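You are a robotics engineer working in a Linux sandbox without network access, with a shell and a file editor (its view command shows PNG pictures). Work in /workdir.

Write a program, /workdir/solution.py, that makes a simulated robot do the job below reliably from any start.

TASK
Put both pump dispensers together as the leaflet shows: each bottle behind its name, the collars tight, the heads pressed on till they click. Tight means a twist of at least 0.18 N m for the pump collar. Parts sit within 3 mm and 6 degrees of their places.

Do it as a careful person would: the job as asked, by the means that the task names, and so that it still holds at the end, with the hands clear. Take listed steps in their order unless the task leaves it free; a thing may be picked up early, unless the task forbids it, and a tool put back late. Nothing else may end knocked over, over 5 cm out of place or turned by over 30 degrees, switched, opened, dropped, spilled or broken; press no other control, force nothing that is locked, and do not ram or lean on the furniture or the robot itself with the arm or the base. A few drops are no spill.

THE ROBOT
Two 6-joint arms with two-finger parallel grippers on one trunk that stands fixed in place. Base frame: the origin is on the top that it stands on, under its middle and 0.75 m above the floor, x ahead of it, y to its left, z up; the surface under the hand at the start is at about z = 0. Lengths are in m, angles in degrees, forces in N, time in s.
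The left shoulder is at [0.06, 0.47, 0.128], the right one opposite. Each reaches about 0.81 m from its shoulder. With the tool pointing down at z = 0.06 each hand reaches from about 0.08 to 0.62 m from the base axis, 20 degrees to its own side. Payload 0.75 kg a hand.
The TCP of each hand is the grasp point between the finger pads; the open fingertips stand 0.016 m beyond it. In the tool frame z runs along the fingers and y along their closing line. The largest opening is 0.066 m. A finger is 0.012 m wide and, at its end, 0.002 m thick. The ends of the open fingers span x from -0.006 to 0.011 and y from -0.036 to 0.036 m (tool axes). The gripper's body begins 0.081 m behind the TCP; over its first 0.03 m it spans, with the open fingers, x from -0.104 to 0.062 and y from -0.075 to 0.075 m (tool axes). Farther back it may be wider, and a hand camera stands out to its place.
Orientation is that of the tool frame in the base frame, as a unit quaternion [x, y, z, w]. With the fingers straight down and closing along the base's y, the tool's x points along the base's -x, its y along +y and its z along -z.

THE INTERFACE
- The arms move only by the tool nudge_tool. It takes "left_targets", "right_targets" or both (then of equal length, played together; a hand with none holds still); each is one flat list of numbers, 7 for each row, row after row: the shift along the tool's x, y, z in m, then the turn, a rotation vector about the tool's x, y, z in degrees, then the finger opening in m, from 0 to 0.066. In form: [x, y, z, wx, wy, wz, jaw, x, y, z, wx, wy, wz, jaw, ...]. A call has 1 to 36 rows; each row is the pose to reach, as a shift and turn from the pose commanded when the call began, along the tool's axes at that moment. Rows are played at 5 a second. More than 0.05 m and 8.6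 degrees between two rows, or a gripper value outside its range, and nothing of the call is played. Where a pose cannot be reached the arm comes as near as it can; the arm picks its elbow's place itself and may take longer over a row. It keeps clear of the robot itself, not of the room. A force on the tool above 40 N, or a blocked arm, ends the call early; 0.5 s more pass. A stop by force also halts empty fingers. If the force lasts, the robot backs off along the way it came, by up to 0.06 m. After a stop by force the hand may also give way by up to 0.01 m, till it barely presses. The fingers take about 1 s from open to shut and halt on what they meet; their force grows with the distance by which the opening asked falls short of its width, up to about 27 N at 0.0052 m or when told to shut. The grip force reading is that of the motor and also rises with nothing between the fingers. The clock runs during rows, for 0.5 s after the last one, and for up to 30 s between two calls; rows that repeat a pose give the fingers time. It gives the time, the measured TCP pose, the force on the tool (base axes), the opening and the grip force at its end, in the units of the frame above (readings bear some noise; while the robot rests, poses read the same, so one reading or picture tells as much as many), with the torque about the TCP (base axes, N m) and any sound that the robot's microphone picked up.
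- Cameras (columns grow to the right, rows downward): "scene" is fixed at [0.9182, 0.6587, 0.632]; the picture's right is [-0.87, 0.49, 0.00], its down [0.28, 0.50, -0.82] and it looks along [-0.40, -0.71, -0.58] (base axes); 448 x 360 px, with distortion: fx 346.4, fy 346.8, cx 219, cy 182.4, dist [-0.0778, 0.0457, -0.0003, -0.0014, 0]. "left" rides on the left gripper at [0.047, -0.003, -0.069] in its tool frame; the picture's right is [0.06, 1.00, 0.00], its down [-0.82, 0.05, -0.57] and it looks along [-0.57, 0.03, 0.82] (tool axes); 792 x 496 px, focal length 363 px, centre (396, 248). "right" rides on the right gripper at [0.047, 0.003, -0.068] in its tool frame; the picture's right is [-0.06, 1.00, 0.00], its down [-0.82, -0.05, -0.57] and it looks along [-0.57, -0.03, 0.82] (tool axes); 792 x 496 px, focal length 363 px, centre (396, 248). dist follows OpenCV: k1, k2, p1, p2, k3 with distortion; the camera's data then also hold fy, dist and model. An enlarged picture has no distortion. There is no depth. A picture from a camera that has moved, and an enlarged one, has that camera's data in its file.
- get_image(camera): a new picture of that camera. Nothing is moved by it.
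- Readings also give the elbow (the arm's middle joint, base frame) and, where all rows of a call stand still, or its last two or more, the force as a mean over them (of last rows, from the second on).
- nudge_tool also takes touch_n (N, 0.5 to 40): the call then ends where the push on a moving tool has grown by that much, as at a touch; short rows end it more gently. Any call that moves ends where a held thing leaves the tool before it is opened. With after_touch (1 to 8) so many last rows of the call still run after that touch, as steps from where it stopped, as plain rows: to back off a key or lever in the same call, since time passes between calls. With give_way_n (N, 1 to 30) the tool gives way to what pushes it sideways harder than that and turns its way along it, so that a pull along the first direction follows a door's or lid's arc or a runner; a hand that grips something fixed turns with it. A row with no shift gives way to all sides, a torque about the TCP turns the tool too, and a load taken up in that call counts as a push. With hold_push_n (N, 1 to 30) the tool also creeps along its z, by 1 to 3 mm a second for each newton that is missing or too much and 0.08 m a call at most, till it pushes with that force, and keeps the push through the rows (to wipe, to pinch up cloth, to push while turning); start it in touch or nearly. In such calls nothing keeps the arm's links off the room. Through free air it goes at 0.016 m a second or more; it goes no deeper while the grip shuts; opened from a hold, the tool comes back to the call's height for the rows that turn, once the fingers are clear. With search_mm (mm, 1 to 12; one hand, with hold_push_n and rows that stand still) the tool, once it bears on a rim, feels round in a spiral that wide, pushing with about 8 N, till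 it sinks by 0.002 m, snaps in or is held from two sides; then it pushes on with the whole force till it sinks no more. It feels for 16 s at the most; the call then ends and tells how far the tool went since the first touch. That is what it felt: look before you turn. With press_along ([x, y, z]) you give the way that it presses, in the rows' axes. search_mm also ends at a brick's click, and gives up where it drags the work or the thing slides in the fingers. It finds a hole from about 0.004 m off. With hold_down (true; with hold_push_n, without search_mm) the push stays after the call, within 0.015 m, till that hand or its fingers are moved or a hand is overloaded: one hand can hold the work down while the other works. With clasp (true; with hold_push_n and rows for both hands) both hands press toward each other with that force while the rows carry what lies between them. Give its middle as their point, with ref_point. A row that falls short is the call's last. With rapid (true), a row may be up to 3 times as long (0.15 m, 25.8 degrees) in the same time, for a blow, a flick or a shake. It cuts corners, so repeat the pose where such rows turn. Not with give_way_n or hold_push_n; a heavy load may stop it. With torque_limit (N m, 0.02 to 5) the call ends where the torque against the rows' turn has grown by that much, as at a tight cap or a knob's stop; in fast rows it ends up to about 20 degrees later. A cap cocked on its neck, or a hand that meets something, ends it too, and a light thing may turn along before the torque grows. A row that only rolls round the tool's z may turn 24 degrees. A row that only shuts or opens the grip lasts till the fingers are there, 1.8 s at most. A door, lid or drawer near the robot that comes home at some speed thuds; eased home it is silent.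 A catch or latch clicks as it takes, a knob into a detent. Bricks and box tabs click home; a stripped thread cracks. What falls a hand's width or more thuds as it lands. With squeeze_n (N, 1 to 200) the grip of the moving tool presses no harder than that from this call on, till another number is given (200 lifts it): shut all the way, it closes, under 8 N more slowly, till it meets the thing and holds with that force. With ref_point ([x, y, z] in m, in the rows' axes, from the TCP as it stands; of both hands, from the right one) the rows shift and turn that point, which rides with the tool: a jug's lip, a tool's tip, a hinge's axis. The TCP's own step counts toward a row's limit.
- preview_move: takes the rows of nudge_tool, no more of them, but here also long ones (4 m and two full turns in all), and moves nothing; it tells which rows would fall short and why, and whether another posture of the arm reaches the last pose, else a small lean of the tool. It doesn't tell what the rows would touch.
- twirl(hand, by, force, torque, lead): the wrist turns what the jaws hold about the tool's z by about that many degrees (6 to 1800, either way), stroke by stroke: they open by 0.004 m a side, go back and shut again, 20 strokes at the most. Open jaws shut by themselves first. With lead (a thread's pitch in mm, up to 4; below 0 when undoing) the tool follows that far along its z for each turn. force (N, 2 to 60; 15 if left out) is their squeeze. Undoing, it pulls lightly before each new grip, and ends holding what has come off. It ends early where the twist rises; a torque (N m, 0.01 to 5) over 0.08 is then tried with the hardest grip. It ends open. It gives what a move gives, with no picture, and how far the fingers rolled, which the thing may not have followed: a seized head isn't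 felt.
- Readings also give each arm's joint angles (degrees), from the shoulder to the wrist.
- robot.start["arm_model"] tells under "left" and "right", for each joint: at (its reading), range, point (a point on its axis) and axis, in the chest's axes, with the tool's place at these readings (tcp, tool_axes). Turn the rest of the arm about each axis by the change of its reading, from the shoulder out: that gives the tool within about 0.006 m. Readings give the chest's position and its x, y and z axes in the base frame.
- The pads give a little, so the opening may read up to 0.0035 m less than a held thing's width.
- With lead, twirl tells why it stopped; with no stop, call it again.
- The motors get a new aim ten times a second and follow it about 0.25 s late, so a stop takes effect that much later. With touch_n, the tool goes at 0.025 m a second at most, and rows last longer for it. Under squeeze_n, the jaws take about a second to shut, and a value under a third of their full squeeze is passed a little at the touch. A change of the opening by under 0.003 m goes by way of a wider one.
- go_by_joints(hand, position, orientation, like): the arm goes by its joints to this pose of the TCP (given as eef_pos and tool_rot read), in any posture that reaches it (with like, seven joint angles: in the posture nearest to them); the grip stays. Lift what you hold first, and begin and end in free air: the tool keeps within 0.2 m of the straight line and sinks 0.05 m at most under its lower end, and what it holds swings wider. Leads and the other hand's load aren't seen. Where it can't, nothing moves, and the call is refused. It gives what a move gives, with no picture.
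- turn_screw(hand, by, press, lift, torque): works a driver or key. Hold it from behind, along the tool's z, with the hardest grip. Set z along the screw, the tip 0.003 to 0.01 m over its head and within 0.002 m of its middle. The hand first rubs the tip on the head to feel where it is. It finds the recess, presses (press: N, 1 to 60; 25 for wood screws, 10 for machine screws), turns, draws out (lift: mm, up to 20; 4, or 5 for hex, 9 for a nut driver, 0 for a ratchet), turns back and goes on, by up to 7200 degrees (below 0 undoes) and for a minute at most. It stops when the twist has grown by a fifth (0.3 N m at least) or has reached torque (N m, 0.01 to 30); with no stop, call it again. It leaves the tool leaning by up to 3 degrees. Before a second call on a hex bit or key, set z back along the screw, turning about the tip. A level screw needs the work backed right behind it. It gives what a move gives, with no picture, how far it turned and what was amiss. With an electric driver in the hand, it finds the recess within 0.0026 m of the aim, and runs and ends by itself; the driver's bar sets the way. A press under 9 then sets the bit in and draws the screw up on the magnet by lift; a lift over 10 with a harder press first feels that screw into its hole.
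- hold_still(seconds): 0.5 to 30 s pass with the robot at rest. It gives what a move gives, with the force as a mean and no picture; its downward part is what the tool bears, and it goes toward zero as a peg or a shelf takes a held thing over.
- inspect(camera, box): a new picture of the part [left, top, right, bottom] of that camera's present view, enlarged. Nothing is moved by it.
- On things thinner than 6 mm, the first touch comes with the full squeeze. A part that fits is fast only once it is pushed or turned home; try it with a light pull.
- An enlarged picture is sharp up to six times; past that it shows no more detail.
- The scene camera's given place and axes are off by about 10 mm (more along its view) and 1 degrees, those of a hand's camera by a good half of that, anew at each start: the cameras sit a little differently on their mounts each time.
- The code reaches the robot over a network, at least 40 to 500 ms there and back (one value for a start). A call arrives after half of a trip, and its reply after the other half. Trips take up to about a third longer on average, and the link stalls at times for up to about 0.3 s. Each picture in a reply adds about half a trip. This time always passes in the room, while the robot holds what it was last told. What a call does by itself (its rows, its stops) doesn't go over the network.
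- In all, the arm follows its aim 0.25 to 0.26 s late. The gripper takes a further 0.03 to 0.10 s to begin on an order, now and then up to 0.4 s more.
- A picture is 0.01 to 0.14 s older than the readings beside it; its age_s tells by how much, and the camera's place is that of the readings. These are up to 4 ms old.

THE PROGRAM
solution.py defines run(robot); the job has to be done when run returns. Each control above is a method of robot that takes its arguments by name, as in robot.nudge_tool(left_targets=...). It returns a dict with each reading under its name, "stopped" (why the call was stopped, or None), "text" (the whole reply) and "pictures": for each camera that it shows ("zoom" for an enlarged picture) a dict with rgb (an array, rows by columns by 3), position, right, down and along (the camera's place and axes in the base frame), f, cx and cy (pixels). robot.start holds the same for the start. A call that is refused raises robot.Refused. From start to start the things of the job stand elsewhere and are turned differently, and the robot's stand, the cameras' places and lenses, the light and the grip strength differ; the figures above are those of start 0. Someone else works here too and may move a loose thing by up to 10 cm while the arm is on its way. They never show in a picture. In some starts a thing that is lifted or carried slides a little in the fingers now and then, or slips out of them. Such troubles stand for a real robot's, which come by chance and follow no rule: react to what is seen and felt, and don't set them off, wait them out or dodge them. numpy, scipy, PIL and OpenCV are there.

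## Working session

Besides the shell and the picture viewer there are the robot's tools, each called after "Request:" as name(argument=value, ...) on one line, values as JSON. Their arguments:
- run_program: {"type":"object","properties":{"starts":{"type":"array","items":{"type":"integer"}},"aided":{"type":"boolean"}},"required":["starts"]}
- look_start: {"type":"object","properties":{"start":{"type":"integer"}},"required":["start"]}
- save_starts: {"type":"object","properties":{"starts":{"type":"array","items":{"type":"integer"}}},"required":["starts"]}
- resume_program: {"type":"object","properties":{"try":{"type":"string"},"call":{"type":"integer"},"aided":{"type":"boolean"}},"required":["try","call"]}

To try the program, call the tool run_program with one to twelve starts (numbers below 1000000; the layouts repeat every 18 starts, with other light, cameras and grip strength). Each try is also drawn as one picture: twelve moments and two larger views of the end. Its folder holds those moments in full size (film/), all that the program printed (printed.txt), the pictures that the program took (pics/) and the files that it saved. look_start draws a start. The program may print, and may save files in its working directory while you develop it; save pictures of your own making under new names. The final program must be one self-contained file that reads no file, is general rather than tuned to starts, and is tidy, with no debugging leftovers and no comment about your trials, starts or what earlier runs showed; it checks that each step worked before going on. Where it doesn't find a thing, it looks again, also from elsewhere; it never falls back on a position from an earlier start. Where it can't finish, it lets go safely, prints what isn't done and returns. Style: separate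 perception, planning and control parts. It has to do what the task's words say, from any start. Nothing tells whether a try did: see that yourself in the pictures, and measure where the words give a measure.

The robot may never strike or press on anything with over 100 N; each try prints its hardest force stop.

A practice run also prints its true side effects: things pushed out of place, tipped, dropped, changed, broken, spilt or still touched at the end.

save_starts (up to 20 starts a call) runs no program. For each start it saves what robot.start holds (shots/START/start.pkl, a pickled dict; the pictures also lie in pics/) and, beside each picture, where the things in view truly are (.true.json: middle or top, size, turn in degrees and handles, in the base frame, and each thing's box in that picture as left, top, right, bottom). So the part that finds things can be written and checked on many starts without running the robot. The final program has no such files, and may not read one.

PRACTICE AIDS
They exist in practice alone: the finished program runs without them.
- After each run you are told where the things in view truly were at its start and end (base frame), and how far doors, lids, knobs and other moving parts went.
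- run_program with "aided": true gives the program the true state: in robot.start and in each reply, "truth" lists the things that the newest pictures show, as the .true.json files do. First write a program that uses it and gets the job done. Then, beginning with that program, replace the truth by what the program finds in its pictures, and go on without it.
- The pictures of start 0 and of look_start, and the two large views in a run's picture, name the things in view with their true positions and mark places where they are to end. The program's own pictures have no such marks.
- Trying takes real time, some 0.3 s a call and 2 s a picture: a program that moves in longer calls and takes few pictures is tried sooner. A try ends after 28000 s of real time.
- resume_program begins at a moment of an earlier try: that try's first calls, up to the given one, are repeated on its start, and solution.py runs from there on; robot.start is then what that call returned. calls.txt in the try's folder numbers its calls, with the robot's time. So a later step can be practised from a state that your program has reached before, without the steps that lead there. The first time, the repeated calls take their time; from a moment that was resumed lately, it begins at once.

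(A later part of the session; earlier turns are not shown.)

```bash
cd /workdir/dev; cat src/d_vision.py src/e_kinematics.py
```

```text
# --------------------------------------------------------------------------
# Perception: matching shapes to the edges in a picture
# --------------------------------------------------------------------------

DIRECTIONS = 12


def sample(image, places):
    places = np.asarray(places, np.float32)
    return cv2.remap(image, places[..., 0], places[..., 1], cv2.INTER_LINEAR, borderMode=cv2.BORDER_REPLICATE)


class View:
    """A picture with its camera. `masked` marks pixels to ignore, `covers` lists solids that may hide things."""

    def __init__(self, picture, eye):
        self.rgb = np.asarray(picture["rgb"], np.float32)
        self.f = float(picture["f"])
        self.centre = np.array([picture["cx"], picture["cy"]], float) - 0.5
        self.size = np.array(self.rgb.shape[1::-1])
        self.eye = eye
        self.masked = np.zeros(self.rgb.shape[:2], bool)
        self.covers = []
        self.smooth = cv2.GaussianBlur(self.rgb, (0, 0), 0.8)
        self.gx = cv2.Scharr(self.smooth, -1, 1, 0, scale=1 / 32)
        self.gy = cv2.Scharr(self.smooth, -1, 0, 1, scale=1 / 32)
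        grain = np.percentile(np.sqrt((self.gx[::3, ::3] ** 2).mean(2)), 40)
        self.faint = 1.6 * grain + 0.1 + 0.008 * cv2.blur(self.smooth.mean(2), (7, 7))
        self._distances = None

    def project(self, points):
        local = (points - self.eye.p) @ self.eye.R
        return self.centre + self.f * local[..., :2] / np.maximum(local[..., 2:], 1.0)

    def ray(self, pixel):
        flat = (np.asarray(pixel, float) - self.centre) / self.f
        return unit(np.concatenate([flat, np.ones_like(flat[..., :1])], -1)) @ self.eye.R.T

    def on_plane(self, pixel, height):
        ray = self.ray(pixel)
        return self.eye.p + ray * (height - self.eye.p[2]) / np.minimum(ray[..., 2:], -1e-3)

    def scale_at(self, point):
        """Pixels per millimetre."""
        return self.f / max((point - self.eye.p) @ self.eye.R[:, 2], 20.0)

    def mask(self, points, border):
        """Ignores the part of the picture that these points span, and some pixels more."""
        mask = np.zeros(self.masked.shape, np.uint8)
        hull = cv2.convexHull(np.int32(np.clip(self.project(points), -9000, 9000)))
        cv2.fillConvexPoly(mask, hull, 1)
        cv2.polylines(mask, [hull], True, 1, 2 * border)
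        self.masked |= mask > 0

    def covered_by(self, solid):
        view = copy.copy(self)
        view.covers = self.covers + [solid]
        return view

    def shows(self, points):
        pixels = self.project(points)
        index = np.clip(np.rint(pixels), 0, self.size - 1).astype(int)
        shown = np.all((pixels > 2) & (pixels < self.size - 3), -1) & ~self.masked[index[..., 1], index[..., 0]]
        for cover in self.covers:
            shown &= ~cover.hides(points, self.eye.p)
        return shown

    def outline(self, shape, pose, clip=True):
        """The shape's visible edge points, with their pixels and their normals in the picture."""
        points, tangents = shape.edges(pose.inverse() @ self.eye.p)
        points, tangents = pose @ points, tangents @ pose.R.T
        if clip:
            shown = self.shows(points)
            points, tangents = points[shown], tangents[shown]
        pixels = self.project(points)
        return points, pixels, unit(self.project(points + 0.01 * tangents) - pixels)[:, ::-1] * [1, -1]

    def edges_near(self, pixels, normals, reach):
        """For each pixel, the offset along its normal to the likeliest edge, and how clear that is (0 to 1)."""
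        offsets = np.arange(-np.ceil(reach) - 0.5, np.ceil(reach) + 0.75, 0.5)
        tangents = normals[:, ::-1] * [-1, 1]
        places = pixels[:, None] + offsets[:, None] * normals[:, None]
        gx, gy = (np.mean([sample(g, places + side * tangents[:, None]) for side in (-1.5, 0, 1.5)], 0)
                  for g in (self.gx, self.gy))
        nx, ny = normals[:, None, :1], normals[:, None, 1:]
        across = np.sqrt(((gx * nx + gy * ny) ** 2).mean(2))
        askew = np.sqrt(((gy * nx - gx * ny) ** 2).mean(2))
        before, peak, after = across[:, :-2], across[:, 1:-1], across[:, 2:]
        ratio = peak / sample(self.faint, places)[:, 1:-1]
        valid = (peak >= before) & (peak > after) & (askew[:, 1:-1] < 0.45 * peak) & (ratio > 1)
        exact = offsets[1:-1] + 0.25 * (before - after) / np.minimum(before - 2 * peak + after, -1e-6)
        merit = np.where(valid, np.log1p(ratio) * np.exp(-np.minimum((exact / reach) ** 2, 9)), 0)
        best = np.arange(len(pixels)), merit.argmax(1)
        clear = np.where(valid[best], 1 - np.exp(-(ratio[best] - 0.7) / 1.2), 0)
        return np.where(valid[best], exact[best], 0), clear

    def distances(self):
        """For each edge direction, a map of the distance to the nearest such edge; -1 where nothing is seen."""
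        if self._distances is None:
            xx, yy, xy = (cv2.GaussianBlur((a * b).mean(2), (0, 0), 0.7)
                          for a, b in ((self.gx, self.gx), (self.gy, self.gy), (self.gx, self.gy)))
            angle = 0.5 * np.arctan2(2 * xy, xx - yy)
            strength = 100 * np.minimum(np.sqrt(np.hypot(xx - yy, 2 * xy)) / self.faint, 150)
            dx, dy = (np.int16(strength * part(angle)) for part in (np.cos, np.sin))
            thin = (cv2.Canny(dx, dy, 110, 190, L2gradient=True) > 0) & ~self.masked
            maps = []
            for k in range(DIRECTIONS):
                alike = thin & (np.abs(wrap(angle - k * np.pi / DIRECTIONS, np.pi)) < 1.05 * np.pi / DIRECTIONS)
                distance = cv2.distanceTransform(np.uint8(~alike), cv2.DIST_L2, 3)
                maps.append(np.pad(np.where(self.masked, -1, np.minimum(distance, 99)), 1, constant_values=-1))
            self._distances = np.array(maps, np.float32)
        return self._distances


def scan(view, shape, pose, shifts, slack, most=130):
    """How well the shape matches at each of many shifts, with edges counted up to `slack` mm away."""
    points, _, normals = view.outline(shape, pose, clip=False)
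    chosen = np.linspace(0, len(points) - 1, min(most, len(points))).astype(int)
    kinds = np.rint(np.arctan2(normals[chosen, 1], normals[chosen, 0]) * DIRECTIONS / np.pi).astype(int) % DIRECTIONS
    local = np.float32((points[chosen] - view.eye.p) @ view.eye.R)
    maps, scores = view.distances(), []
    for batch in np.array_split(np.float32(shifts @ view.eye.R), 1 + len(shifts) // 3000):
        scale = np.float32(view.f) / np.maximum(local[:, 2] + batch[:, 2:], 1)
        u, v = (np.clip((local[:, k] + batch[:, k:k + 1]) * scale + np.float32(view.centre[k] + 1.5),
                        0, view.size[k] + 1).astype(np.int32) for k in (0, 1))
        distance = maps[kinds, v, u]
        match = np.maximum(1 - (distance / (slack * scale + 1)) ** 2, 0)
        scores.append(np.where(distance < 0, 0.25, match).mean(1))
    return np.concatenate(scores)


def best_apart(shifts, scores, count, apart):
    """Indices of the best scores whose shifts lie some way from each other."""
    scores, chosen = scores.copy(), []
    while len(chosen) < count and np.isfinite(scores.max()):
        chosen.append(int(scores.argmax()))
        scores[np.linalg.norm(shifts - shifts[chosen[-1]], axis=1) < apart] = -np.inf
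    return chosen


@dataclass
class Match:
    pose: Pose
    score: float        # share of the visible outline that lies on edges
    count: int          # outline points in view
    info: np.ndarray    # what the pictures tell about the pose, as an inverse covariance


def best_of(matches):
    """The match with the highest score; those that are largely out of view count for less."""
    most = max(max(match.count for match in matches), 1)
    return max(matches, key=lambda match: match.score * min(1.0, 1.5 * match.count / most))


def edge_equations(view, shape, pose, reach):
    """Linear equations that tie a step of the pose to the edges found near the shape's outline."""
    points, pixels, normals = view.outline(shape, pose)
    if not len(points):
        return np.zeros((0, 6)), np.zeros(0), np.zeros(0)
    offsets, clear = view.edges_near(pixels, normals, reach)
    local = (points - view.eye.p) @ view.eye.R
    depth = np.maximum(local[:, 2:], 1.0)
    pull = np.hstack([normals, -(normals * local[:, :2]).sum(1, keepdims=True) / depth]) * view.f / depth
    pull = pull @ view.eye.R.T
    return np.hstack([pull, np.radians(np.cross(points - pose.p, pull))]), offsets, clear


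def stiffness(sigmas, frame=np.eye(3), pivot=(0, 0, 0)):
    """Inverse covariance of a pose, from six deviations along and about a frame's axes at a pivot off its origin."""
    lever = np.eye(6)
    lever[:3, 3:] = np.radians(np.cross(np.eye(3), pivot)).T
    root = np.kron(np.eye(2), frame.T) @ lever / np.reshape(sigmas, (6, 1))
    return root.T @ root


def refine(sights, pose, prior, anchor=None, reaches=(5, 3.5, 2.5, 2, 1.5)):
    """Draws shapes onto edges, given (view, shape) pairs; `prior` is the stiffness that ties the pose to `anchor`."""
    anchor = anchor or pose
    for reach in reaches:
        slopes, offsets, clear = (np.concatenate(parts) for parts in
                                  zip(*(edge_equations(view, shape, pose, reach) for view, shape in sights)))
        away, step = pose.step_from(anchor), np.zeros(6)
        for width in (0.6 * reach, 0.4 * reach, 0.3 * reach):
            weights = clear / (1 + ((offsets - slopes @ step) / width) ** 2) ** 2
            info = slopes.T @ (slopes * weights[:, None]) / 0.7 ** 2
            step = np.linalg.solve(info + prior, slopes.T @ (weights * offsets) / 0.7 ** 2 - prior @ away)
        pose = pose.stepped(step)
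    agreement = clear * np.exp(-0.5 * ((offsets - slopes @ step) / 0.8) ** 2)
    return Match(pose, float(agreement.sum() / max(len(clear), 12)), len(clear), info)


# --------------------------------------------------------------------------
# Kinematics
# --------------------------------------------------------------------------

ELBOW = np.array([59.55, 0.0, 300.0])
FOREARM, HAND = 300.0, 199.8
JOINT_LOW = np.array([-170, -95, 24, -150, -100, -168])
JOINT_HIGH = np.array([170, 68, 170, 150, 122, 168])
JAW_OPEN = 66.0
PINCH = np.array([3.0, 0.0, 13.0])


def tool_axes(heading, tilt):
    """Fingers down, then tipped by `tilt` toward `heading`, closing level and across it."""
    return about_z(heading) @ about_y(180 - tilt)


class Kinematics:
    """One arm's geometry. `errors` holds the offsets of its six joints, a step of its tool and a rise of its base."""

    def __init__(self, side, errors=np.zeros(13)):
        self.side, self.errors = side, errors
        self.shoulder = np.array([60.0, 470.0 * SIDES[side], 128.0 + errors[12]])
        self.flange = Pose().stepped(errors[6:12])

    def chain(self, joints):
        """The tool's pose, and a point on each joint's axis with that axis."""
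        q = joints + self.errors[:6]
        upper = about_z(q[0]) @ about_y(q[1])
        fore = upper @ about_y(q[2]) @ about_z(q[3])
        hand = fore @ about_y(q[4]) @ about_z(q[5])
        elbow = self.shoulder + upper @ ELBOW
        wrist = elbow + FOREARM * fore[:, 2]
        return (Pose(wrist + HAND * hand[:, 2], hand) @ self.flange,
                np.array([self.shoulder, self.shoulder, elbow, wrist, wrist, wrist]),
                np.array([UP, upper[:, 1], upper[:, 1], fore[:, 2], fore[:, 1], hand[:, 2]]))

    def pose(self, joints):
        return self.chain(joints)[0]

    def jacobian(self, joints, point=(0, 0, 0)):
        """How a point of the tool shifts, and the tool turns, for a degree of each joint."""
        tool, points, axes = self.chain(joints)
        return np.vstack([np.radians(np.cross(axes, tool @ point - points)).T, axes.T])

    def joints(self, pose):
        pose = pose @ self.flange.inverse()
        wrist = pose.p - HAND * pose.R[:, 2] - self.shoulder
        span, upper, bend = np.linalg.norm(wrist), np.linalg.norm(ELBOW), np.arctan2(ELBOW[0], ELBOW[2])
        lift = np.arccos(np.clip((span ** 2 + upper ** 2 - FOREARM ** 2) / (2 * upper * span), -1, 1))
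        fold = np.arccos(np.clip((span ** 2 - upper ** 2 - FOREARM ** 2) / (2 * upper * FOREARM), -1, 1))
        arm = np.degrees([np.arctan2(wrist[1], wrist[0]), np.arccos(wrist[2] / span) - lift - bend, fold + bend])
        rest = (about_z(arm[0]) @ about_y(arm[1] + arm[2])).T @ pose.R
        hand = np.arctan2([rest[1, 2], np.hypot(*rest[:2, 2]), rest[2, 1]], [rest[0, 2], rest[2, 2], -rest[2, 0]])
        return np.concatenate([arm, np.degrees(hand)]) - self.errors[:6]

    def margin(self, pose):
        """Degrees left before a joint's limit or a straight wrist; below zero if out of reach."""
        q = self.joints(pose)
        return min((q - JOINT_LOW).min(), (JOINT_HIGH - q).min(), q[4] - 10)

    def eased(self, pose):
        """The pose, tipped outward as far as it takes to keep the elbow bent."""
        across = about_z(self.heading_to(pose.p))[:, 1]
        poses = [Pose(pose.p, turn(-across * angle) @ pose.R) for angle in range(0, 41, 2)]
        return next((pose for pose in poses if self.joints(pose)[2] > 40), poses[-1])

    def heading_to(self, point):
        return bearing(np.asarray(point) - self.shoulder)
```

```bash
cd /workdir/dev; cat src/f_perception.py
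```

```text
# --------------------------------------------------------------------------
# Perception: the hand cameras, and finding things with them
# --------------------------------------------------------------------------

ARM_ERRORS = np.array([1.5, 1.2, 1.5, 3, 3, 2.5, 1, 1, 1, 0.4, 0.4, 0.4, 2])


def eye_of(picture):
    axes = np.array([picture["right"], picture["down"], picture["along"]], float).T
    return Pose(1000 * np.asarray(picture["position"]), Rotation.from_matrix(axes).as_matrix())


def likely_poses(view, shape, poses, shifts, step, keep):
    """The most promising of all these poses at all these shifts."""
    scores = np.array([scan(view, shape, pose, shifts, 1.1 * step) for pose in poses])
    return [poses[scores[:, i].argmax()].shifted(shifts[i]) for i in best_apart(shifts, scores.max(0), keep, 2.1 * step)]


def locate(view, shape, guess, span, sigmas, turns=(0,), step=None, keep=3):
    """The best match within `span` mm of a guess, at any of some turns about the vertical."""
    step = step or max(1.0, span / 14)
    shifts = grid((span, step), (span, step), (min(sigmas[2], 3 * step), 3 * step))
    reaches = np.geomspace(np.clip(1.2 * step * view.scale_at(guess.p), 3, 9), 1.5, 6)
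    starts = likely_poses(view, shape, [guess.turned(angle) for angle in turns], shifts, step, keep)
    return best_of([refine([(view, shape)], start, stiffness(sigmas), start.raised(guess.p[2] - start.p[2]), reaches)
                    for start in starts])


def tint(view, points):
    """The shares of red, green and blue where these points show."""
    colour = sample(view.smooth, view.project(points)[None])[0].mean(0) + 1
    return colour / colour.sum()


def scene_view(robot, point, span):
    """An enlarged picture of the surroundings of a point, by the scene camera."""
    whole = View(robot.start["pictures"]["scene"], eye_of(robot.start["pictures"]["scene"]))
    middle, half = whole.project(point), span * whole.scale_at(point)
    box = np.clip([middle - half, middle + half], 0, whole.size - 1)
    picture = robot.inspect(camera="scene", box=np.int32(box).ravel().tolist())["pictures"]["zoom"]
    return View(picture, eye_of(picture))


def name_contrast(view, holder):
    """The holder's turn that faces the camera, and the tint on its first pocket there less that on its second."""
    facing = 0 if (holder.inverse() @ view.eye.p)[0] > 0 else 180
    match = locate(view, HOLDER, holder, 48, (20, 20, 12, 2, 2, 3), (-3, 0, 3), step=2)
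    first, second = (tint(view, match.pose.turned(facing) @ (NAME_PLATE + (0, y, 0))) for y in (-POCKET_Y, POCKET_Y))
    return facing, (first - second) * (match.score > 0.45)


class HandCamera:
    """A hand's camera. It learns where it sits on the hand, and how far the arm's readings are off."""

    def __init__(self, robot, arm):
        self.robot, self.arm = robot, arm
        self.mount = self.told_mount = arm.pose.inverse() @ eye_of(robot.start["pictures"][arm.side])
        self.sightings = []

    def picture(self):
        picture = self.robot.get_image(camera=self.arm.side)["pictures"][self.arm.side]
        self.arm.joints = self.arm.nominal.joints(eye_of(picture) @ self.told_mount.inverse())
        return picture

    def view(self):
        view = View(self.picture(), self.arm.pose @ self.mount)
        for way in (-1, 1):
            view.mask(self.arm.pose @ np.delete(finger_corners(self.arm.gap, way), 5, 0), 3)
        return view

    def find_mount(self, shots):
        """Fits the camera's place to the fingers' edges, given (picture, gap) pairs; tells how well they match."""
        sights = [(View(picture, self.told_mount), finger_edges(gap)) for picture, gap in shots]
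        shifts = grid((11, 1), (11, 1), (24, 2)) @ self.told_mount.R.T
        scores = sum(scan(view, shape, Pose(), shifts, 1.0, most=70) for view, shape in sights)
        prior = stiffness([4, 4, 9, 0.5, 0.5, 0.5], self.told_mount.R)
        match = max((refine(sights, Pose(shifts[i]), prior, Pose(), reaches=(9, 6, 4, 3, 2, 2))
                     for i in best_apart(shifts, scores, 4, 2.5)), key=lambda match: match.score)
        self.mount = match.pose.inverse() @ self.told_mount
        return match.score

    def add_sighting(self, name, height, match):
        """Fits the arm's errors so that things seen from several places lie still and level; tells this one's pose."""
        spread = np.linalg.inv(match.info / 4 + 1e-4 * np.eye(6)) + np.diag(np.repeat([0.3, 0.07], 3) ** 2)
        self.sightings.append((name, height, self.arm.joints, self.arm.pose.inverse() @ match.pose,
                               np.linalg.cholesky(np.linalg.inv(spread)).T))
        level, places = {}, [self.arm.nominal.pose(sighting[2]).p for sighting in self.sightings]
        for key, z, joints, seen, _ in self.sightings:
            level[key] = (self.arm.model.pose(joints) @ seen).standing(z)

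        def unpack(x):
            steps = x[len(ARM_ERRORS):].reshape(-1, 3)
            return (Kinematics(self.arm.side, x[:len(ARM_ERRORS)]),
                    {key: pose.stepped((dx, dy, 0, 0, 0, angle)) for (key, pose), (dx, dy, angle) in zip(level.items(), steps)})

        def misfit(x):
            model, poses = unpack(x)
            rows = [x[:len(ARM_ERRORS)] / ARM_ERRORS]
            for (key, _, joints, seen, trust), told in zip(self.sightings, places):
                tool = model.pose(joints)
                rows += [trust @ (tool @ seen).step_from(poses[key]), (tool.p - told) / 6]
            return np.concatenate(rows)

        first = np.concatenate([self.arm.model.errors, np.zeros(3 * len(level))])
        fit = least_squares(lambda change: misfit(first + change), 0 * first, loss="soft_l1", f_scale=2, ftol=1e-3)
        self.arm.model, poses = unpack(first + fit.x)
        return poses


class Bench:
    """What one hand has seen of the things, in its own arm's reckoning."""

    def __init__(self, camera, assembly):
        self.camera, self.arm, self.assembly = camera, camera.arm, assembly
        self.side, self.inward = self.arm.side, -SIDES[self.arm.side]
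        self.tray = self.holder = self.names = None
        self.bottle_tints = []
        self.loose = {}             # the poses of the parts that wait for their turn
        self.load = None            # the kind of part that is in the fingers
        self.held = None            # its pose in the tool's frame
        self.offset = np.zeros(3)   # how far the next seat lies beside the pocket's axis

    def seat(self, kind):
        return (self.holder @ self.assembly.seat(self.side, kind)).upright().shifted(self.offset)

    def bulks(self, without=None):
        """Points on each of the things that stand about."""
        return ([self.tray @ stand_bulk(kind, self.inward) for kind in STANDS if kind is not without]
                + [pose @ kind.bulk for kind, pose in self.loose.items() if kind is not without]
                + ([self.holder @ self.assembly.bulk()] if self.holder and without is not HOLDER else []))

    def bulk(self, without=None):
        return np.vstack(self.bulks(without))

    def floor_at(self, point):
        place = (self.tray.inverse() @ point)[:2] * (1, self.inward)
        return TRAY_TOP if np.all((place > TRAY_LOW) & (place < TRAY_HIGH)) else 0.0

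    def see_tray(self, guess, span, turns):
        """Looks for the laden tray, and learns the arm's errors by it."""
        homes = {kind: home_on_tray(kind, self.inward) for kind in KINDS}
        laden = Shape([tray_shape(self.inward)]
                      + [Placed(kind.shape, home) for kind, home in homes.items() if kind is not SPRING], 3.5)
        view = self.camera.view()
        match = locate(view, laden, guess, span, (15, 15, 10, 3, 3, 4), turns, step=min(span / 9, 4))
        if match.score > 0.4:
            body = match.pose @ column(14, 30, 60)
            if view.shows(body).all():
                self.bottle_tints.append(tint(view, body))
            self.tray = self.camera.add_sighting("tray", TRAY_TOP, match)["tray"]
            self.loose = {kind: self.tray @ home for kind, home in homes.items()}
        return match.score > 0.4

    def search_holder(self):
        """The likeliest pose of the holder anywhere between the trays, or None."""
        view, shape = self.camera.view(), self.assembly.shape()
        yaw = self.holder.yaw if self.holder else 0
        turns, least = (range(-42, 43, 6), 0.4) if self.assembly.parts() else (range(-90, 90, 6), 0.5)
        match = best_of([locate(view, shape, Pose((x, y, 0), about_z(yaw)), 60, (20, 20, 2, 1, 1, 6), turns, step=3, keep=1)
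                         for x in (410, 530, 650) for y in (-120, 0, 120)])
        pose = Pose(match.pose.p * (1, 1, 0), about_z(yaw + wrap(match.pose.yaw - yaw, 180)))
        return pose if match.score > least else None

    def see_holder(self, view, span):
        """Follows the holder within `span` mm; tells the match, or None if too little of it shows."""
        shape, guess = self.assembly.shape(), self.holder.standing(0)
        if len(view.outline(shape, guess)[0]) < 100:
            return None
        match = locate(view, shape, guess, span, (span / 2, span / 2, 1.5, 0.5, 0.5, 2),
                       grid((span / 3, 3))[:, 0], keep=3 if span > 5 else 1)
        if match.score < (0.28 if self.assembly.parts() else 0.5):
            raise HolderMoved("the holder has moved")
        self.holder = match.pose
        return match

    def level_by_holder(self):
        """Learns the arm's errors where the work is done, and looks for names on the holder's near side."""
        view = self.camera.view()
        match = self.see_holder(view, 24)
        self.names = name_contrast(view, self.holder)
        if match:
            poses = self.camera.add_sighting(len(self.camera.sightings), 0, match)
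            self.holder = list(poses.values())[-1]

    def see_part(self, kind, span, angle):
        """Follows a loose part within `span` mm and an angle; tells whether it is there."""
        view = self.camera.view()
        view.covers = [Placed(tray_shape(self.inward), self.tray), Placed(self.assembly.shape(), self.holder)]
        view.covers += [Placed(other.shape, pose) for other, pose in self.loose.items() if other is not kind]
        turns = range(0, 360, 20) if kind is SPRING else grid((angle, 4))[:, 0] if kind.period else (0,)
        match = locate(view, kind.shape, self.loose[kind], span, (6, 6, 1.2, 1, 1, 8 if len(turns) > 1 else 2), turns)
        there = match.score > 0.35 and np.linalg.norm(match.pose.p - self.loose[kind].p) < 1.3 * span + 2
        if there:
            self.loose[kind] = match.pose
        return there

    def search_part(self, kind):
        """Looks for a part far around the place where it was last known; tells whether it found it."""
        view = self.camera.view()
        for points in self.bulks(kind):
            view.mask(points, 1)
        turns = range(0, 360, 60) if kind is SPRING else range(0, kind.period or 1, 8)
        guess = self.loose[kind].standing(TRAY_TOP + kind.home[2])
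        match = locate(view, kind.shape, guess, 140, (9, 9, 5, 1, 1, 8), turns, step=max(1.5, kind.width / 12), keep=8)
        if match.score > 0.35:
            pose, middle = match.pose.upright(), UP * kind.height / 2
            at_home = level_length(pose.p - (self.tray @ home_on_tray(kind, self.inward)).p) < 8
            floor = self.floor_at(pose.p) + kind.home[2] * at_home
            self.loose[kind] = Pose(view.on_plane(view.project(pose @ middle), floor + middle[2]) - middle, pose.R)
        return match.score > 0.35

    def note_grip(self, kind, pose):
        """The part is now in the middle between the fingers."""
        held = self.arm.pose.inverse() @ pose
        self.load, self.held = kind, held.shifted((0, -(held @ (UP * kind.grip))[1], 0))

    def note_release(self):
        """A part that is let go over its seat drops into it; only the head has to be pressed on first."""
        kind, pose, fitted = self.load, self.arm.pose @ self.held, self.assembly.fitted[self.side]
        self.load = self.held = None
        if kind in fitted:
            return
        if kind is not HEAD and level_length(pose.p - self.seat(kind).p) < 6:
            fitted.append(kind)
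        else:
            self.loose[kind] = pose

    def holds(self):
        return self.load is not None and abs(self.arm.gap + 1 - self.load.width) < 4

    def see_held(self):
        """Finds how the part now sits in the fingers; gives the view, with the part as a cover."""
        kind, view, tool = self.load, self.camera.view(), self.arm.pose
        if not self.holds():
            raise Trouble(f"the {kind.name} is not in the fingers")
        guess, pinch = tool @ self.held, tool @ PINCH

        def drawn(start):
            prior = stiffness((1.2, 0.4, 1.2, 1, 3, 3), tool.R, pinch - start.p)
            return refine([(view, kind.shape)], start, prior, reaches=(7, 5, 3.5, 2.5, 2, 1.5))

        tipped = [(guess @ Pose(R=about_z(spin))).swung(tip * tool.R[:, 1], pinch)
                  for tip, spin in grid((24, 6), (18 * bool(kind.period), 6))]
        slid = best_of([drawn(start) for start in
                        likely_poses(view, kind.shape, tipped, grid((9, 1), (0, 1), (9, 1)) @ tool.R.T, 1, 2)])
        match = drawn(guess)
        match = slid if slid.score > 1.15 * match.score else match
        self.held = tool.inverse() @ match.pose
        return view.covered_by(Placed(kind.shape, match.pose))

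    def see_seat(self, span):
        """Finds the held part, the holder, and the top of the part that the held one goes into or over."""
        view = self.see_held()
        self.see_holder(view, span)
        if self.load in GUIDES:
            self.see_axis(view, GUIDES[self.load])
        if self.load is HEAD and self.rise(HEAD, self.arm.pose @ self.held) > HEAD.entry - 1:
            self.see_stem(view)

    def rest_of(self, kind):
        return Placed(self.assembly.shape(without=(self.side, kind)), self.holder)

    def see_axis(self, view, guide):
        match, top = self.match_fitted(view, guide, (2, 2, 0.5, 1, 1, 1)), UP * guide.height
        if match.count > 40 and match.score > 0.25:
            self.offset = (match.pose @ top - self.holder @ self.assembly.seat(self.side, guide) @ top) * (1, 1, 0)

    def see_stem(self, view):
        """Moves the seat from the axis to the tip of the piston, which may lean."""
        seat, top = self.seat(PISTON), UP * PISTON.height
        match = refine([(view.covered_by(self.rest_of(PISTON)), PISTON.shape)], seat,
                       stiffness((0.4, 0.4, 0.4, 2, 2, 1), pivot=UP * 5), reaches=(8, 6, 4, 3, 2, 1.5))
        self.offset = self.offset + (match.pose @ top - seat @ top) * (1, 1, 0)

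    def match_fitted(self, view, kind, sigmas):
        """Matches a part near its seat, as far as the rest of the assembly lets it show."""
        view, seat = view.covered_by(self.rest_of(kind)), self.holder @ self.assembly.seat(self.side, kind)
        foot = self.holder @ self.assembly.seat(self.side, PISTON).p
        turns = grid(*[(9 * (kind in (PISTON, HEAD)), 3)] * 2, (10 * (kind is HEAD), 10))
        starts = likely_poses(view, kind.shape, [seat.swung(rotvec, foot) for rotvec in turns],
                              grid((sigmas[0], 1), (sigmas[1], 1), (sigmas[2], 1.5)), 1, 3)
        return best_of([refine([(view, kind.shape)], start, stiffness(sigmas, pivot=UP * kind.height),
                               reaches=(6, 4, 3, 2, 1.5)) for start in [seat.shifted(self.offset)] + starts])

    def see_fitted(self, kind):
        """The pose of a part that has been let go on its seat, or None if it does not show there."""
        view = self.camera.view()
        match = self.match_fitted(view, kind, (3, 3, 9, 2, 2, 2))
        if match.score < 0.35:
            self.see_holder(view, 20)
            match = self.match_fitted(view, kind, (3, 3, 9, 2, 2, 2))
        if kind is HEAD:
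            self.see_axis(view, COLLAR)
        return match.pose if match.score > 0.3 else None

    def see_head(self):
        """How far the fitted head is shifted and turned from where it belongs on the collar."""
        view = self.camera.view()
        self.see_holder(view, 12)
        self.see_axis(view, COLLAR)
        match, seat, middle = self.match_fitted(view, HEAD, (3, 3, 3, 3, 3, 3)), self.seat(HEAD), UP * HEAD.height / 2
        if match.score < 0.35:
            raise Trouble("the head does not show on its dispenser")
        place = view.on_plane(view.project(match.pose @ middle), (seat @ middle)[2]) - match.pose.R @ middle
        return Pose(place, match.pose.R).step_from(seat)

    def rise(self, kind, pose):
        """How far a part stands over its seat."""
        return (self.holder.inverse() @ pose.p)[2] - POCKET_FLOOR - kind.seat
```

```bash
cd /workdir/dev; cat src/g_planning.py src/h_arm.py
```

```text
# --------------------------------------------------------------------------
# Planning: grips that can be reached and leave room for the hand
# --------------------------------------------------------------------------

WORK_PLACE = Pose((445, -5, 0))


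def box_corners(low, high):
    return np.array(list(itertools.product(*zip(low, high))), float)


HAND_BODY = [box_corners((-104, -35, -130), (30, 35, -81)), box_corners((-35, -70, -111), (25, 70, -69)),
             box_corners((25, -22, -111), (64, 22, -62))]
BODY_FACES = [ConvexHull(corners).equations for corners in HAND_BODY]
FINGER_FACES = ConvexHull(finger_corners(0, 1)).equations


def pinching(point, axes):
    """The tool's pose with the middle of its fingertips at a point."""
    return Pose(point - axes @ PINCH, axes)


def room_for_hand(tool, gap, bulk):
    """About how far the hand stays from these points, and its body from the trays."""
    local = tool.inverse() @ bulk
    beside = np.column_stack([local[:, 0], np.abs(local[:, 1]) - gap / 2, local[:, 2]])
    gaps = [(points @ faces[:, :3].T + faces[:, 3]).max(1).min()
            for points, faces in [(beside, FINGER_FACES)] + [(local, faces) for faces in BODY_FACES]]
    return min(*gaps, (tool @ np.vstack(HAND_BODY))[:, 2].min() - TRAY_TOP)


def room_for_arm(model, tool):
    """About how far the arm and the hand stay from the strip behind the work, where the leaflet stands."""
    elbow, wrist = model.chain(model.joints(tool))[1][2:4]
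    links = np.vstack([along(model.shoulder + UP * 35, elbow + UP * 35, 8), elbow, along(elbow, wrist, 8)])
    rooms = []
    for points, radius in ((links, 30), (tool @ np.vstack(HAND_BODY), 0)):
        x, y, z = points.T
        rooms.append(np.max([z - 265, 0.95 * (x - 345) + 0.32 * z, np.abs(y + 35) - 295], axis=0).min() - radius)
    return min(rooms)


def shortfall(value, wanted):
    return max(0.0, wanted - value)


def clear_of(bulk, tool, hanging=0.0):
    """The pose, raised till the hand and what hangs from it pass over all that stands near."""
    top = bulk[level_length(bulk - tool.p) < 65, 2].max(initial=TRAY_TOP)
    tool = tool.raised(shortfall(tool.p[2], top + 33 + hanging))
    while room_for_hand(tool, JAW_OPEN, bulk) < 20:
        tool = tool.raised(10)
    return tool


def plan_route(model, start, goal, bulk, hanging):
    """Poses that lead up, across and down to a goal, no higher than the things on the way ask for."""
    step = goal.step_from(start)
    count = 2 + int(max(level_length(step) / 32, np.linalg.norm(step[3:]) / 25))
    poses = [clear_of(bulk, start.stepped(step * share * (1, 1, 0, 1, 1, 1)).raised(min(step[2], 0) * share), hanging)
             for share in np.linspace(0, 1, count)]
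    heights = [pose.p[2] for pose in poses] + [goal.p[2]]
    ramps = [max(height - 35 * max(abs(i - k) - 1, 0) for k, height in enumerate(heights)) for i in range(count)]
    return [model.eased(pose.raised(height - pose.p[2])) for pose, height in zip(poses, ramps)] + [goal]


def plan_look(model, mount, point, swerve, distance, bulk):
    """A tool pose whose camera shows a point from above, turned by about `swerve` from the arm's own heading."""
    sight, options = mount.p + about_y(-23) @ UP * distance, []
    for change, tilt in itertools.product(range(-45, 46, 15), range(-10, 36, 5)):
        axes = tool_axes(model.heading_to(point) + swerve + change, tilt)
        tool = clear_of(bulk, Pose(point - axes @ sight, axes))
        options.append((abs(change) / 5 + tilt / 3 + 2 * shortfall(model.margin(tool), 20)
                        + 4 * shortfall(room_for_arm(model, tool), 35), tool))
    return min(options, key=lambda option: option[0])[1]


def plan_fit(model, kind, held, seat):
    """The best turn on its seat for a part that is held so, and what speaks against it."""
    def askew(angle):
        return abs(wrap(bearing((seat.turned(angle) @ held.inverse()).R[:, 1]) - 90 - model.heading_to(seat.p)))

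    angle = min(np.arange(0, 360, kind.period or 10), key=lambda angle: askew(angle) + kind.period / 2 * (angle > 0))
    above = seat.turned(angle).raised(max(45, 120 - kind.seat) if kind is not BOTTLE else 60) @ held.inverse()
    return angle, askew(angle) / 8 + 2 * shortfall(model.margin(above), 15)


def plan_grip(model, kind, pose, seat, bulk, gap):
    """The tool's axes for taking a standing part."""
    point, options = pose @ (UP * kind.grip), []
    for tilt, swerve in itertools.product((16, 22, 28, 34, 40), range(-90, 91, 15)):
        tool = pinching(point, tool_axes(model.heading_to(point) + swerve, tilt))
        if min(model.margin(tool), model.margin(tool.raised(60))) > 0:
            cost = (abs(tilt - 22) / 2 + abs(swerve) / 7 + 0.5 * shortfall(model.joints(tool)[2], 62)
                    + 4 * shortfall(min(room_for_hand(tool, gap, bulk), room_for_arm(model, tool)), 12)
                    + plan_fit(model, kind, tool.inverse() @ pose, seat)[1])
            options.append((cost, tool.R))
    if not options:
        raise Trouble(f"the {kind.name} is out of reach")
    return min(options, key=lambda option: option[0])[1]


def plan_stroke(model, point, bulk, gap):
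    """The tool's axes, step by step, for the longest clockwise turn about the vertical through a point."""
    def possible(axes):
        tool = pinching(point, axes)
        return model.margin(tool) > 14 and min(room_for_hand(tool, gap, bulk), room_for_arm(model, tool)) > 8

    for tilt in (20, 26, 32):
        before, after = (list(itertools.takewhile(possible, (tool_axes(model.heading_to(point) + way * swerve, tilt)
                                                             for swerve in range(2, 70, 4)))) for way in (1, -1))
        if len(before + after) > 15:
            return before[::-1] + after
    raise Trouble("there is no room to turn the collar")


def plan_regrip(model, seat, bulk, gap):
    """The tool's axes for taking hold of a fitted head, with its spout between the fingers and room to twist it."""
    point, options = seat @ (UP * HEAD.grip), []
    for tilt, swerve in itertools.product(range(22, 63, 4), range(-45, 46, 15)):
        tools = [pinching(point + UP * height, tool_axes(seat.yaw + swerve + twist, tilt))
                 for height, twist in ((25, 0), (0, -20), (0, 20))]
        room = min(min(room_for_hand(tool, gap, bulk), room_for_arm(model, tool)) for tool in tools)
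        options.append((tilt / 2 + abs(wrap(seat.yaw + swerve - model.heading_to(point))) / 7
                        + 3 * shortfall(min(map(model.margin, tools)), 15) + 4 * shortfall(room, 12), tools[0].R))
    return min(options, key=lambda option: option[0])[1]


@dataclass
class Handle:
    """A grip by which the holder can be slid."""
    tool: Pose          # in the holder's frame
    width: float
    retreat: np.ndarray
    cost: float

    @property
    def gap(self):
        return min(self.width + 22, JAW_OPEN)


def holder_handles(assembly):
    """Across both middle walls or on a single wall where pockets are empty, else on the bottles' bodies."""
    filled = [assembly.pockets[side].p[1] for side, kinds in assembly.fitted.items() if kinds]
    low, wall = POCKET_TOP - 9, (POCKET_IN + POCKET_OUT) / 2
    if not filled:
        for tilt in range(20, 56, 5):
            yield Handle(pinching(UP * low, tool_axes(0, tilt)), 2 * (POCKET_Y - POCKET_IN), UP * 40, 0)
    for y, heading in itertools.product((-POCKET_Y, POCKET_Y), (-90, 0, 90)):
        if y in filled:
            for tilt in (55, 62, 70):
                yield Handle(pinching(np.array([0, y, POCKET_TOP + 26]), tool_axes(heading, tilt)), 50,
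                             about_z(heading) @ (-60, 0, 25), 20)
        else:
            for way, tilt in itertools.product((-1, 1), range(20, 57, 6)):
                point = about_z(heading) @ (0, way * wall, low) + (0, y, 0)
                yield Handle(pinching(point, tool_axes(heading, tilt)), POCKET_OUT - POCKET_IN, UP * 40, 40)


def plan_slide(models, assembly, holder, goal, bulk):
    """The side, the handle and the share of the way by which the holder is best brought toward a goal."""
    step, options, own = goal.step_from(holder), [], assembly.bulk()
    tall = np.vstack([own[own[:, 2] > 100], -UP * 100])
    for (side, model), handle in itertools.product(models.items(), holder_handles(assembly)):
        def tools(share):
            return [holder.stepped(step * share) @ handle.tool.shifted(way) for way in (0, handle.retreat)]

        def possible(share):
            return all(model.margin(tool) > 3 and np.abs(model.joints(tool)[[3, 5]]).max() < 125
                       and room_for_hand(tool, handle.gap, bulk) > 3 for tool in tools(share))

        if room_for_hand(handle.tool, handle.gap, tall) > 5:
            shares = list(itertools.takewhile(possible, np.linspace(0, 1, 11)))
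            if len(shares) > 1:
                lever = abs(np.cross(unit(step[:3]), holder.R @ (handle.tool @ PINCH))[2])
                room = min(room_for_arm(model, tool) for share in shares for tool in tools(share))
                options.append((handle.cost + 0.5 * lever - 200 * shares[-1] + 10 * shortfall(room, 5)
                                + shortfall(model.margin(holder @ handle.tool), 25), side, handle, shares[-1]))
    if not options:
        raise Trouble("the holder cannot be gripped where it stands")
    return min(options, key=lambda option: option[0])[1:]


# --------------------------------------------------------------------------
# Control: moving a soft arm with friction in its joints
# --------------------------------------------------------------------------

ROW_SHIFT, ROW_TURN, ROWS_PER_CALL = 48.0, 8.3, 36
JOINT_STIFFNESS = np.radians([43, 265, 227, 78, 37, 10.4])


class Arm:
    """One arm: where it is, where it has been told to be, and the rows that move it."""

    def __init__(self, robot, side):
        self.robot, self.side = robot, side
        self.nominal, self.model = Kinematics(side), Kinematics(side)
        self.aim = None
        self.jaw = JAW_OPEN
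        self.bias = np.zeros(6)
        self.heard = ""
        self.read(robot.start)

    @property
    def pose(self):
        return self.model.pose(self.joints)

    def read(self, reply):
        mirror = -SIDES[self.side]
        joints = np.delete(reply[f"{self.side}_joint angles"], 2) * [mirror, 1, 1, mirror, 1, mirror]
        told = Pose(1000 * np.asarray(reply[f"{self.side}_eef_pos"]),
                    Rotation.from_quat(reply[f"{self.side}_tool_rot"]).as_matrix())
        trust = 1 / np.repeat([0.1, 0.05], 3)
        slopes = self.nominal.jacobian(joints) * trust[:, None]
        self.joints = joints + np.linalg.solve(slopes.T @ slopes + np.eye(6) / 0.03 ** 2,
                                               slopes.T @ (trust * told.step_from(self.nominal.pose(joints))))
        self.gap = 1000 * reply[f"{self.side}_finger_gap"]
        self.heard += " ".join(line for line in reply.get("text", "").splitlines() if line.startswith("heard"))
        self.force = np.asarray(reply[f"{self.side}_ft_force"], float)
        self.torque = np.asarray(reply[f"{self.side}_wrist_torque"], float)

    def lag(self, joints, ways=0):
        """How far each joint stays off its command: its sag under gravity, and friction against the way it moves."""
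        tool, points, axes = self.nominal.chain(joints)
        load = sum(mass * np.cross(place - points, -UP) * (np.arange(6) < carriers)[:, None]
                   for mass, place, carriers in ((1.45, points[2], 2), (0.4, points[3], 3), (0.22, tool.p, 6)))
        sag = (load * axes).sum(1) * 0.00981 / JOINT_STIFFNESS
        return self.bias + sag - ways * (np.array([0.28, 0.4, 0.3, 0.09, 0.08, 0.22]) + 0.27 * np.abs(sag))

    def take_command(self):
        """Gives the arm a known command, from which all later rows are reckoned."""
        self.bias = np.zeros(6)
        self.aim = np.clip(self.joints - self.lag(self.joints), JOINT_LOW - 5, JOINT_HIGH)
        command = self.nominal.pose(self.aim)
        self.read(self.robot.go_by_joints(hand=self.side, position=(command.p / 1000).tolist(),
                                          orientation=Rotation.from_matrix(command.R).as_quat().tolist()))

    def rows_between(self, start, end):
        step = self.nominal.pose(end).step_from(self.nominal.pose(start))
        if np.linalg.norm(step[:3]) < ROW_SHIFT and np.linalg.norm(step[3:]) < ROW_TURN:
            return [end]
        return self.rows_between(start, (start + end) / 2) + self.rows_between((start + end) / 2, end)

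    def play(self, aims, rest=0, **options):
        """Plays joint commands, each in as many rows as it needs, and then `rest` rows that stand still."""
        track = [self.aim]
        for aim in np.clip(aims, JOINT_LOW - 5, JOINT_HIGH + 1.5):
            track += self.rows_between(track[-1], aim)
        track = track[1:] + track[-1:] * rest
        while track:
            back, rows = self.nominal.pose(self.aim).inverse(), []
            for aim in track[:ROWS_PER_CALL]:
                step = back @ self.nominal.pose(aim)
                if np.linalg.norm(rotvec_of(step.R)) > 170:
                    break
                rows.append([*step.p / 1000, *rotvec_of(step.R), np.clip(self.jaw / 1000, 0, 0.066)])
            reply = self.robot.nudge_tool(**{f"{self.side}_targets": np.ravel(rows).tolist()}, **options)
            self.read(reply)
            self.aim, track = track[len(rows) - 1], track[len(rows):]
            if "commanded pose is now" in reply["text"]:
                self.take_command()
            if reply["stopped"]:
                raise Stopped(f"a move was stopped ({reply['stopped']})")

    def strain(self, joints, force):
        """How far the joints must be commanded beyond their places for the fingertips to press with a force."""
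        return np.degrees(np.dot(force, self.model.jacobian(joints, PINCH)[:3])) / 1000 / JOINT_STIFFNESS

    def aims_through(self, poses, speed, force):
        """Joint commands that draw the tool along straight lines through the poses, at `speed` mm a row."""
        path, start = [self.joints], self.pose
        for pose in poses:
            step = pose.step_from(start)
            count = max(np.linalg.norm(step[:3]) / speed, np.linalg.norm(step[3:]) / 7)
            path += [self.model.joints(start.stepped(step * share)) for share in np.linspace(0, 1, int(count) + 2)[1:]]
            start = pose
        aims, ways = [], np.zeros(6)
        for before, joints in zip(path, path[1:]):
            ways = np.clip(ways + (joints - before) / 0.08, -1, 1)
            aims.append(joints - self.lag(joints, ways) + self.strain(joints, force))
        return aims

    def go(self, *poses, speed=38.0, jaw=None, rest=1, force=(0, 0, 0), **options):
        if self.model.margin(poses[-1]) < -8:
            raise Trouble(f"the {self.side} arm does not reach that far")
        self.jaw = self.jaw if jaw is None else jaw
        self.play(self.aims_through(poses, speed, force), rest, **options)

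    def set_jaw(self, jaw, **options):
        """Opens or shuts the fingers, with the arm slack where it stands."""
        self.jaw = jaw
        self.play([self.joints - self.lag(self.joints)], rest=2 if jaw else 5, **options)

    def miss(self, goal, point=PINCH):
        """The shift of a point of the tool, and the turn, that are left to the goal."""
        return (goal @ Pose(point)).step_from(self.pose @ Pose(point))

    def drag(self, goal):
        """Takes the tool to a goal against the friction of what it holds."""
        self.go(goal, speed=10, force=5 * unit(self.miss(goal)[:3] * (1, 1, 0)))
        for _ in range(4):
            miss = self.miss(goal)
            if np.hypot(*miss[:2]) < 5 and abs(miss[5]) < 2.5:
                return
            aim = self.aim + np.clip(self.model.joints(goal) - self.joints, -1.5, 1.5)
            self.play(np.linspace(self.aim, aim, 3)[1:], rest=1)

    def settle(self, goal, point=PINCH, across=0.7, height=1.2, angle=1.2, tries=12):
        """Brings a point of the tool exactly to its goal, moving as few joints as the tolerances allow."""
        trust = 1 / np.array([0.55 * across, 0.55 * across, height, angle, angle, angle])
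        urge = np.zeros(6)
        for attempt in range(tries + 1):
            miss = self.miss(goal, point)
            worst = max(level_length(miss) / across, abs(miss[2]) / height, np.linalg.norm(miss[3:]) / (1.3 * angle))
            there = worst < 1 + 0.1 * max(attempt - 5, 0)
            if there or attempt == tries:
                return there
            slopes = self.model.jacobian(self.joints, point) * trust[:, None]
            for used in ([3], [4], [1], [3, 4], [1, 4], [1, 3], [3, 4, 5], [1, 3, 4, 5], [0, 3, 4, 5], [0, 1, 3, 4, 5],
                         [1, 2, 3, 4, 5], [0, 1, 2, 3, 4, 5]):
                change = np.zeros(6)
                change[used] = np.linalg.lstsq(slopes[:, used], miss * trust, rcond=None)[0]
                if np.linalg.norm(miss * trust - slopes @ change) < 0.95:
                    break
            change /= max(1, np.abs(change).max() / 5)
            before, ways = self.joints, np.sign(change) * (np.abs(change) > 0.04)
            urge *= urge * ways > 0
            self.play([before + change - self.lag(before + change, ways) + urge], rest=1)
            moved = self.joints - before
            self.bias += 0.3 * (np.abs(moved) > 0.15) * (self.joints - self.aim - self.lag(self.joints, np.sign(moved)))
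            stuck = moved * ways < 0.4 * np.abs(change)
            urge = np.where(stuck, np.clip(urge + 0.1 * ways + 0.3 * change, -0.8, 0.8), 0)
```

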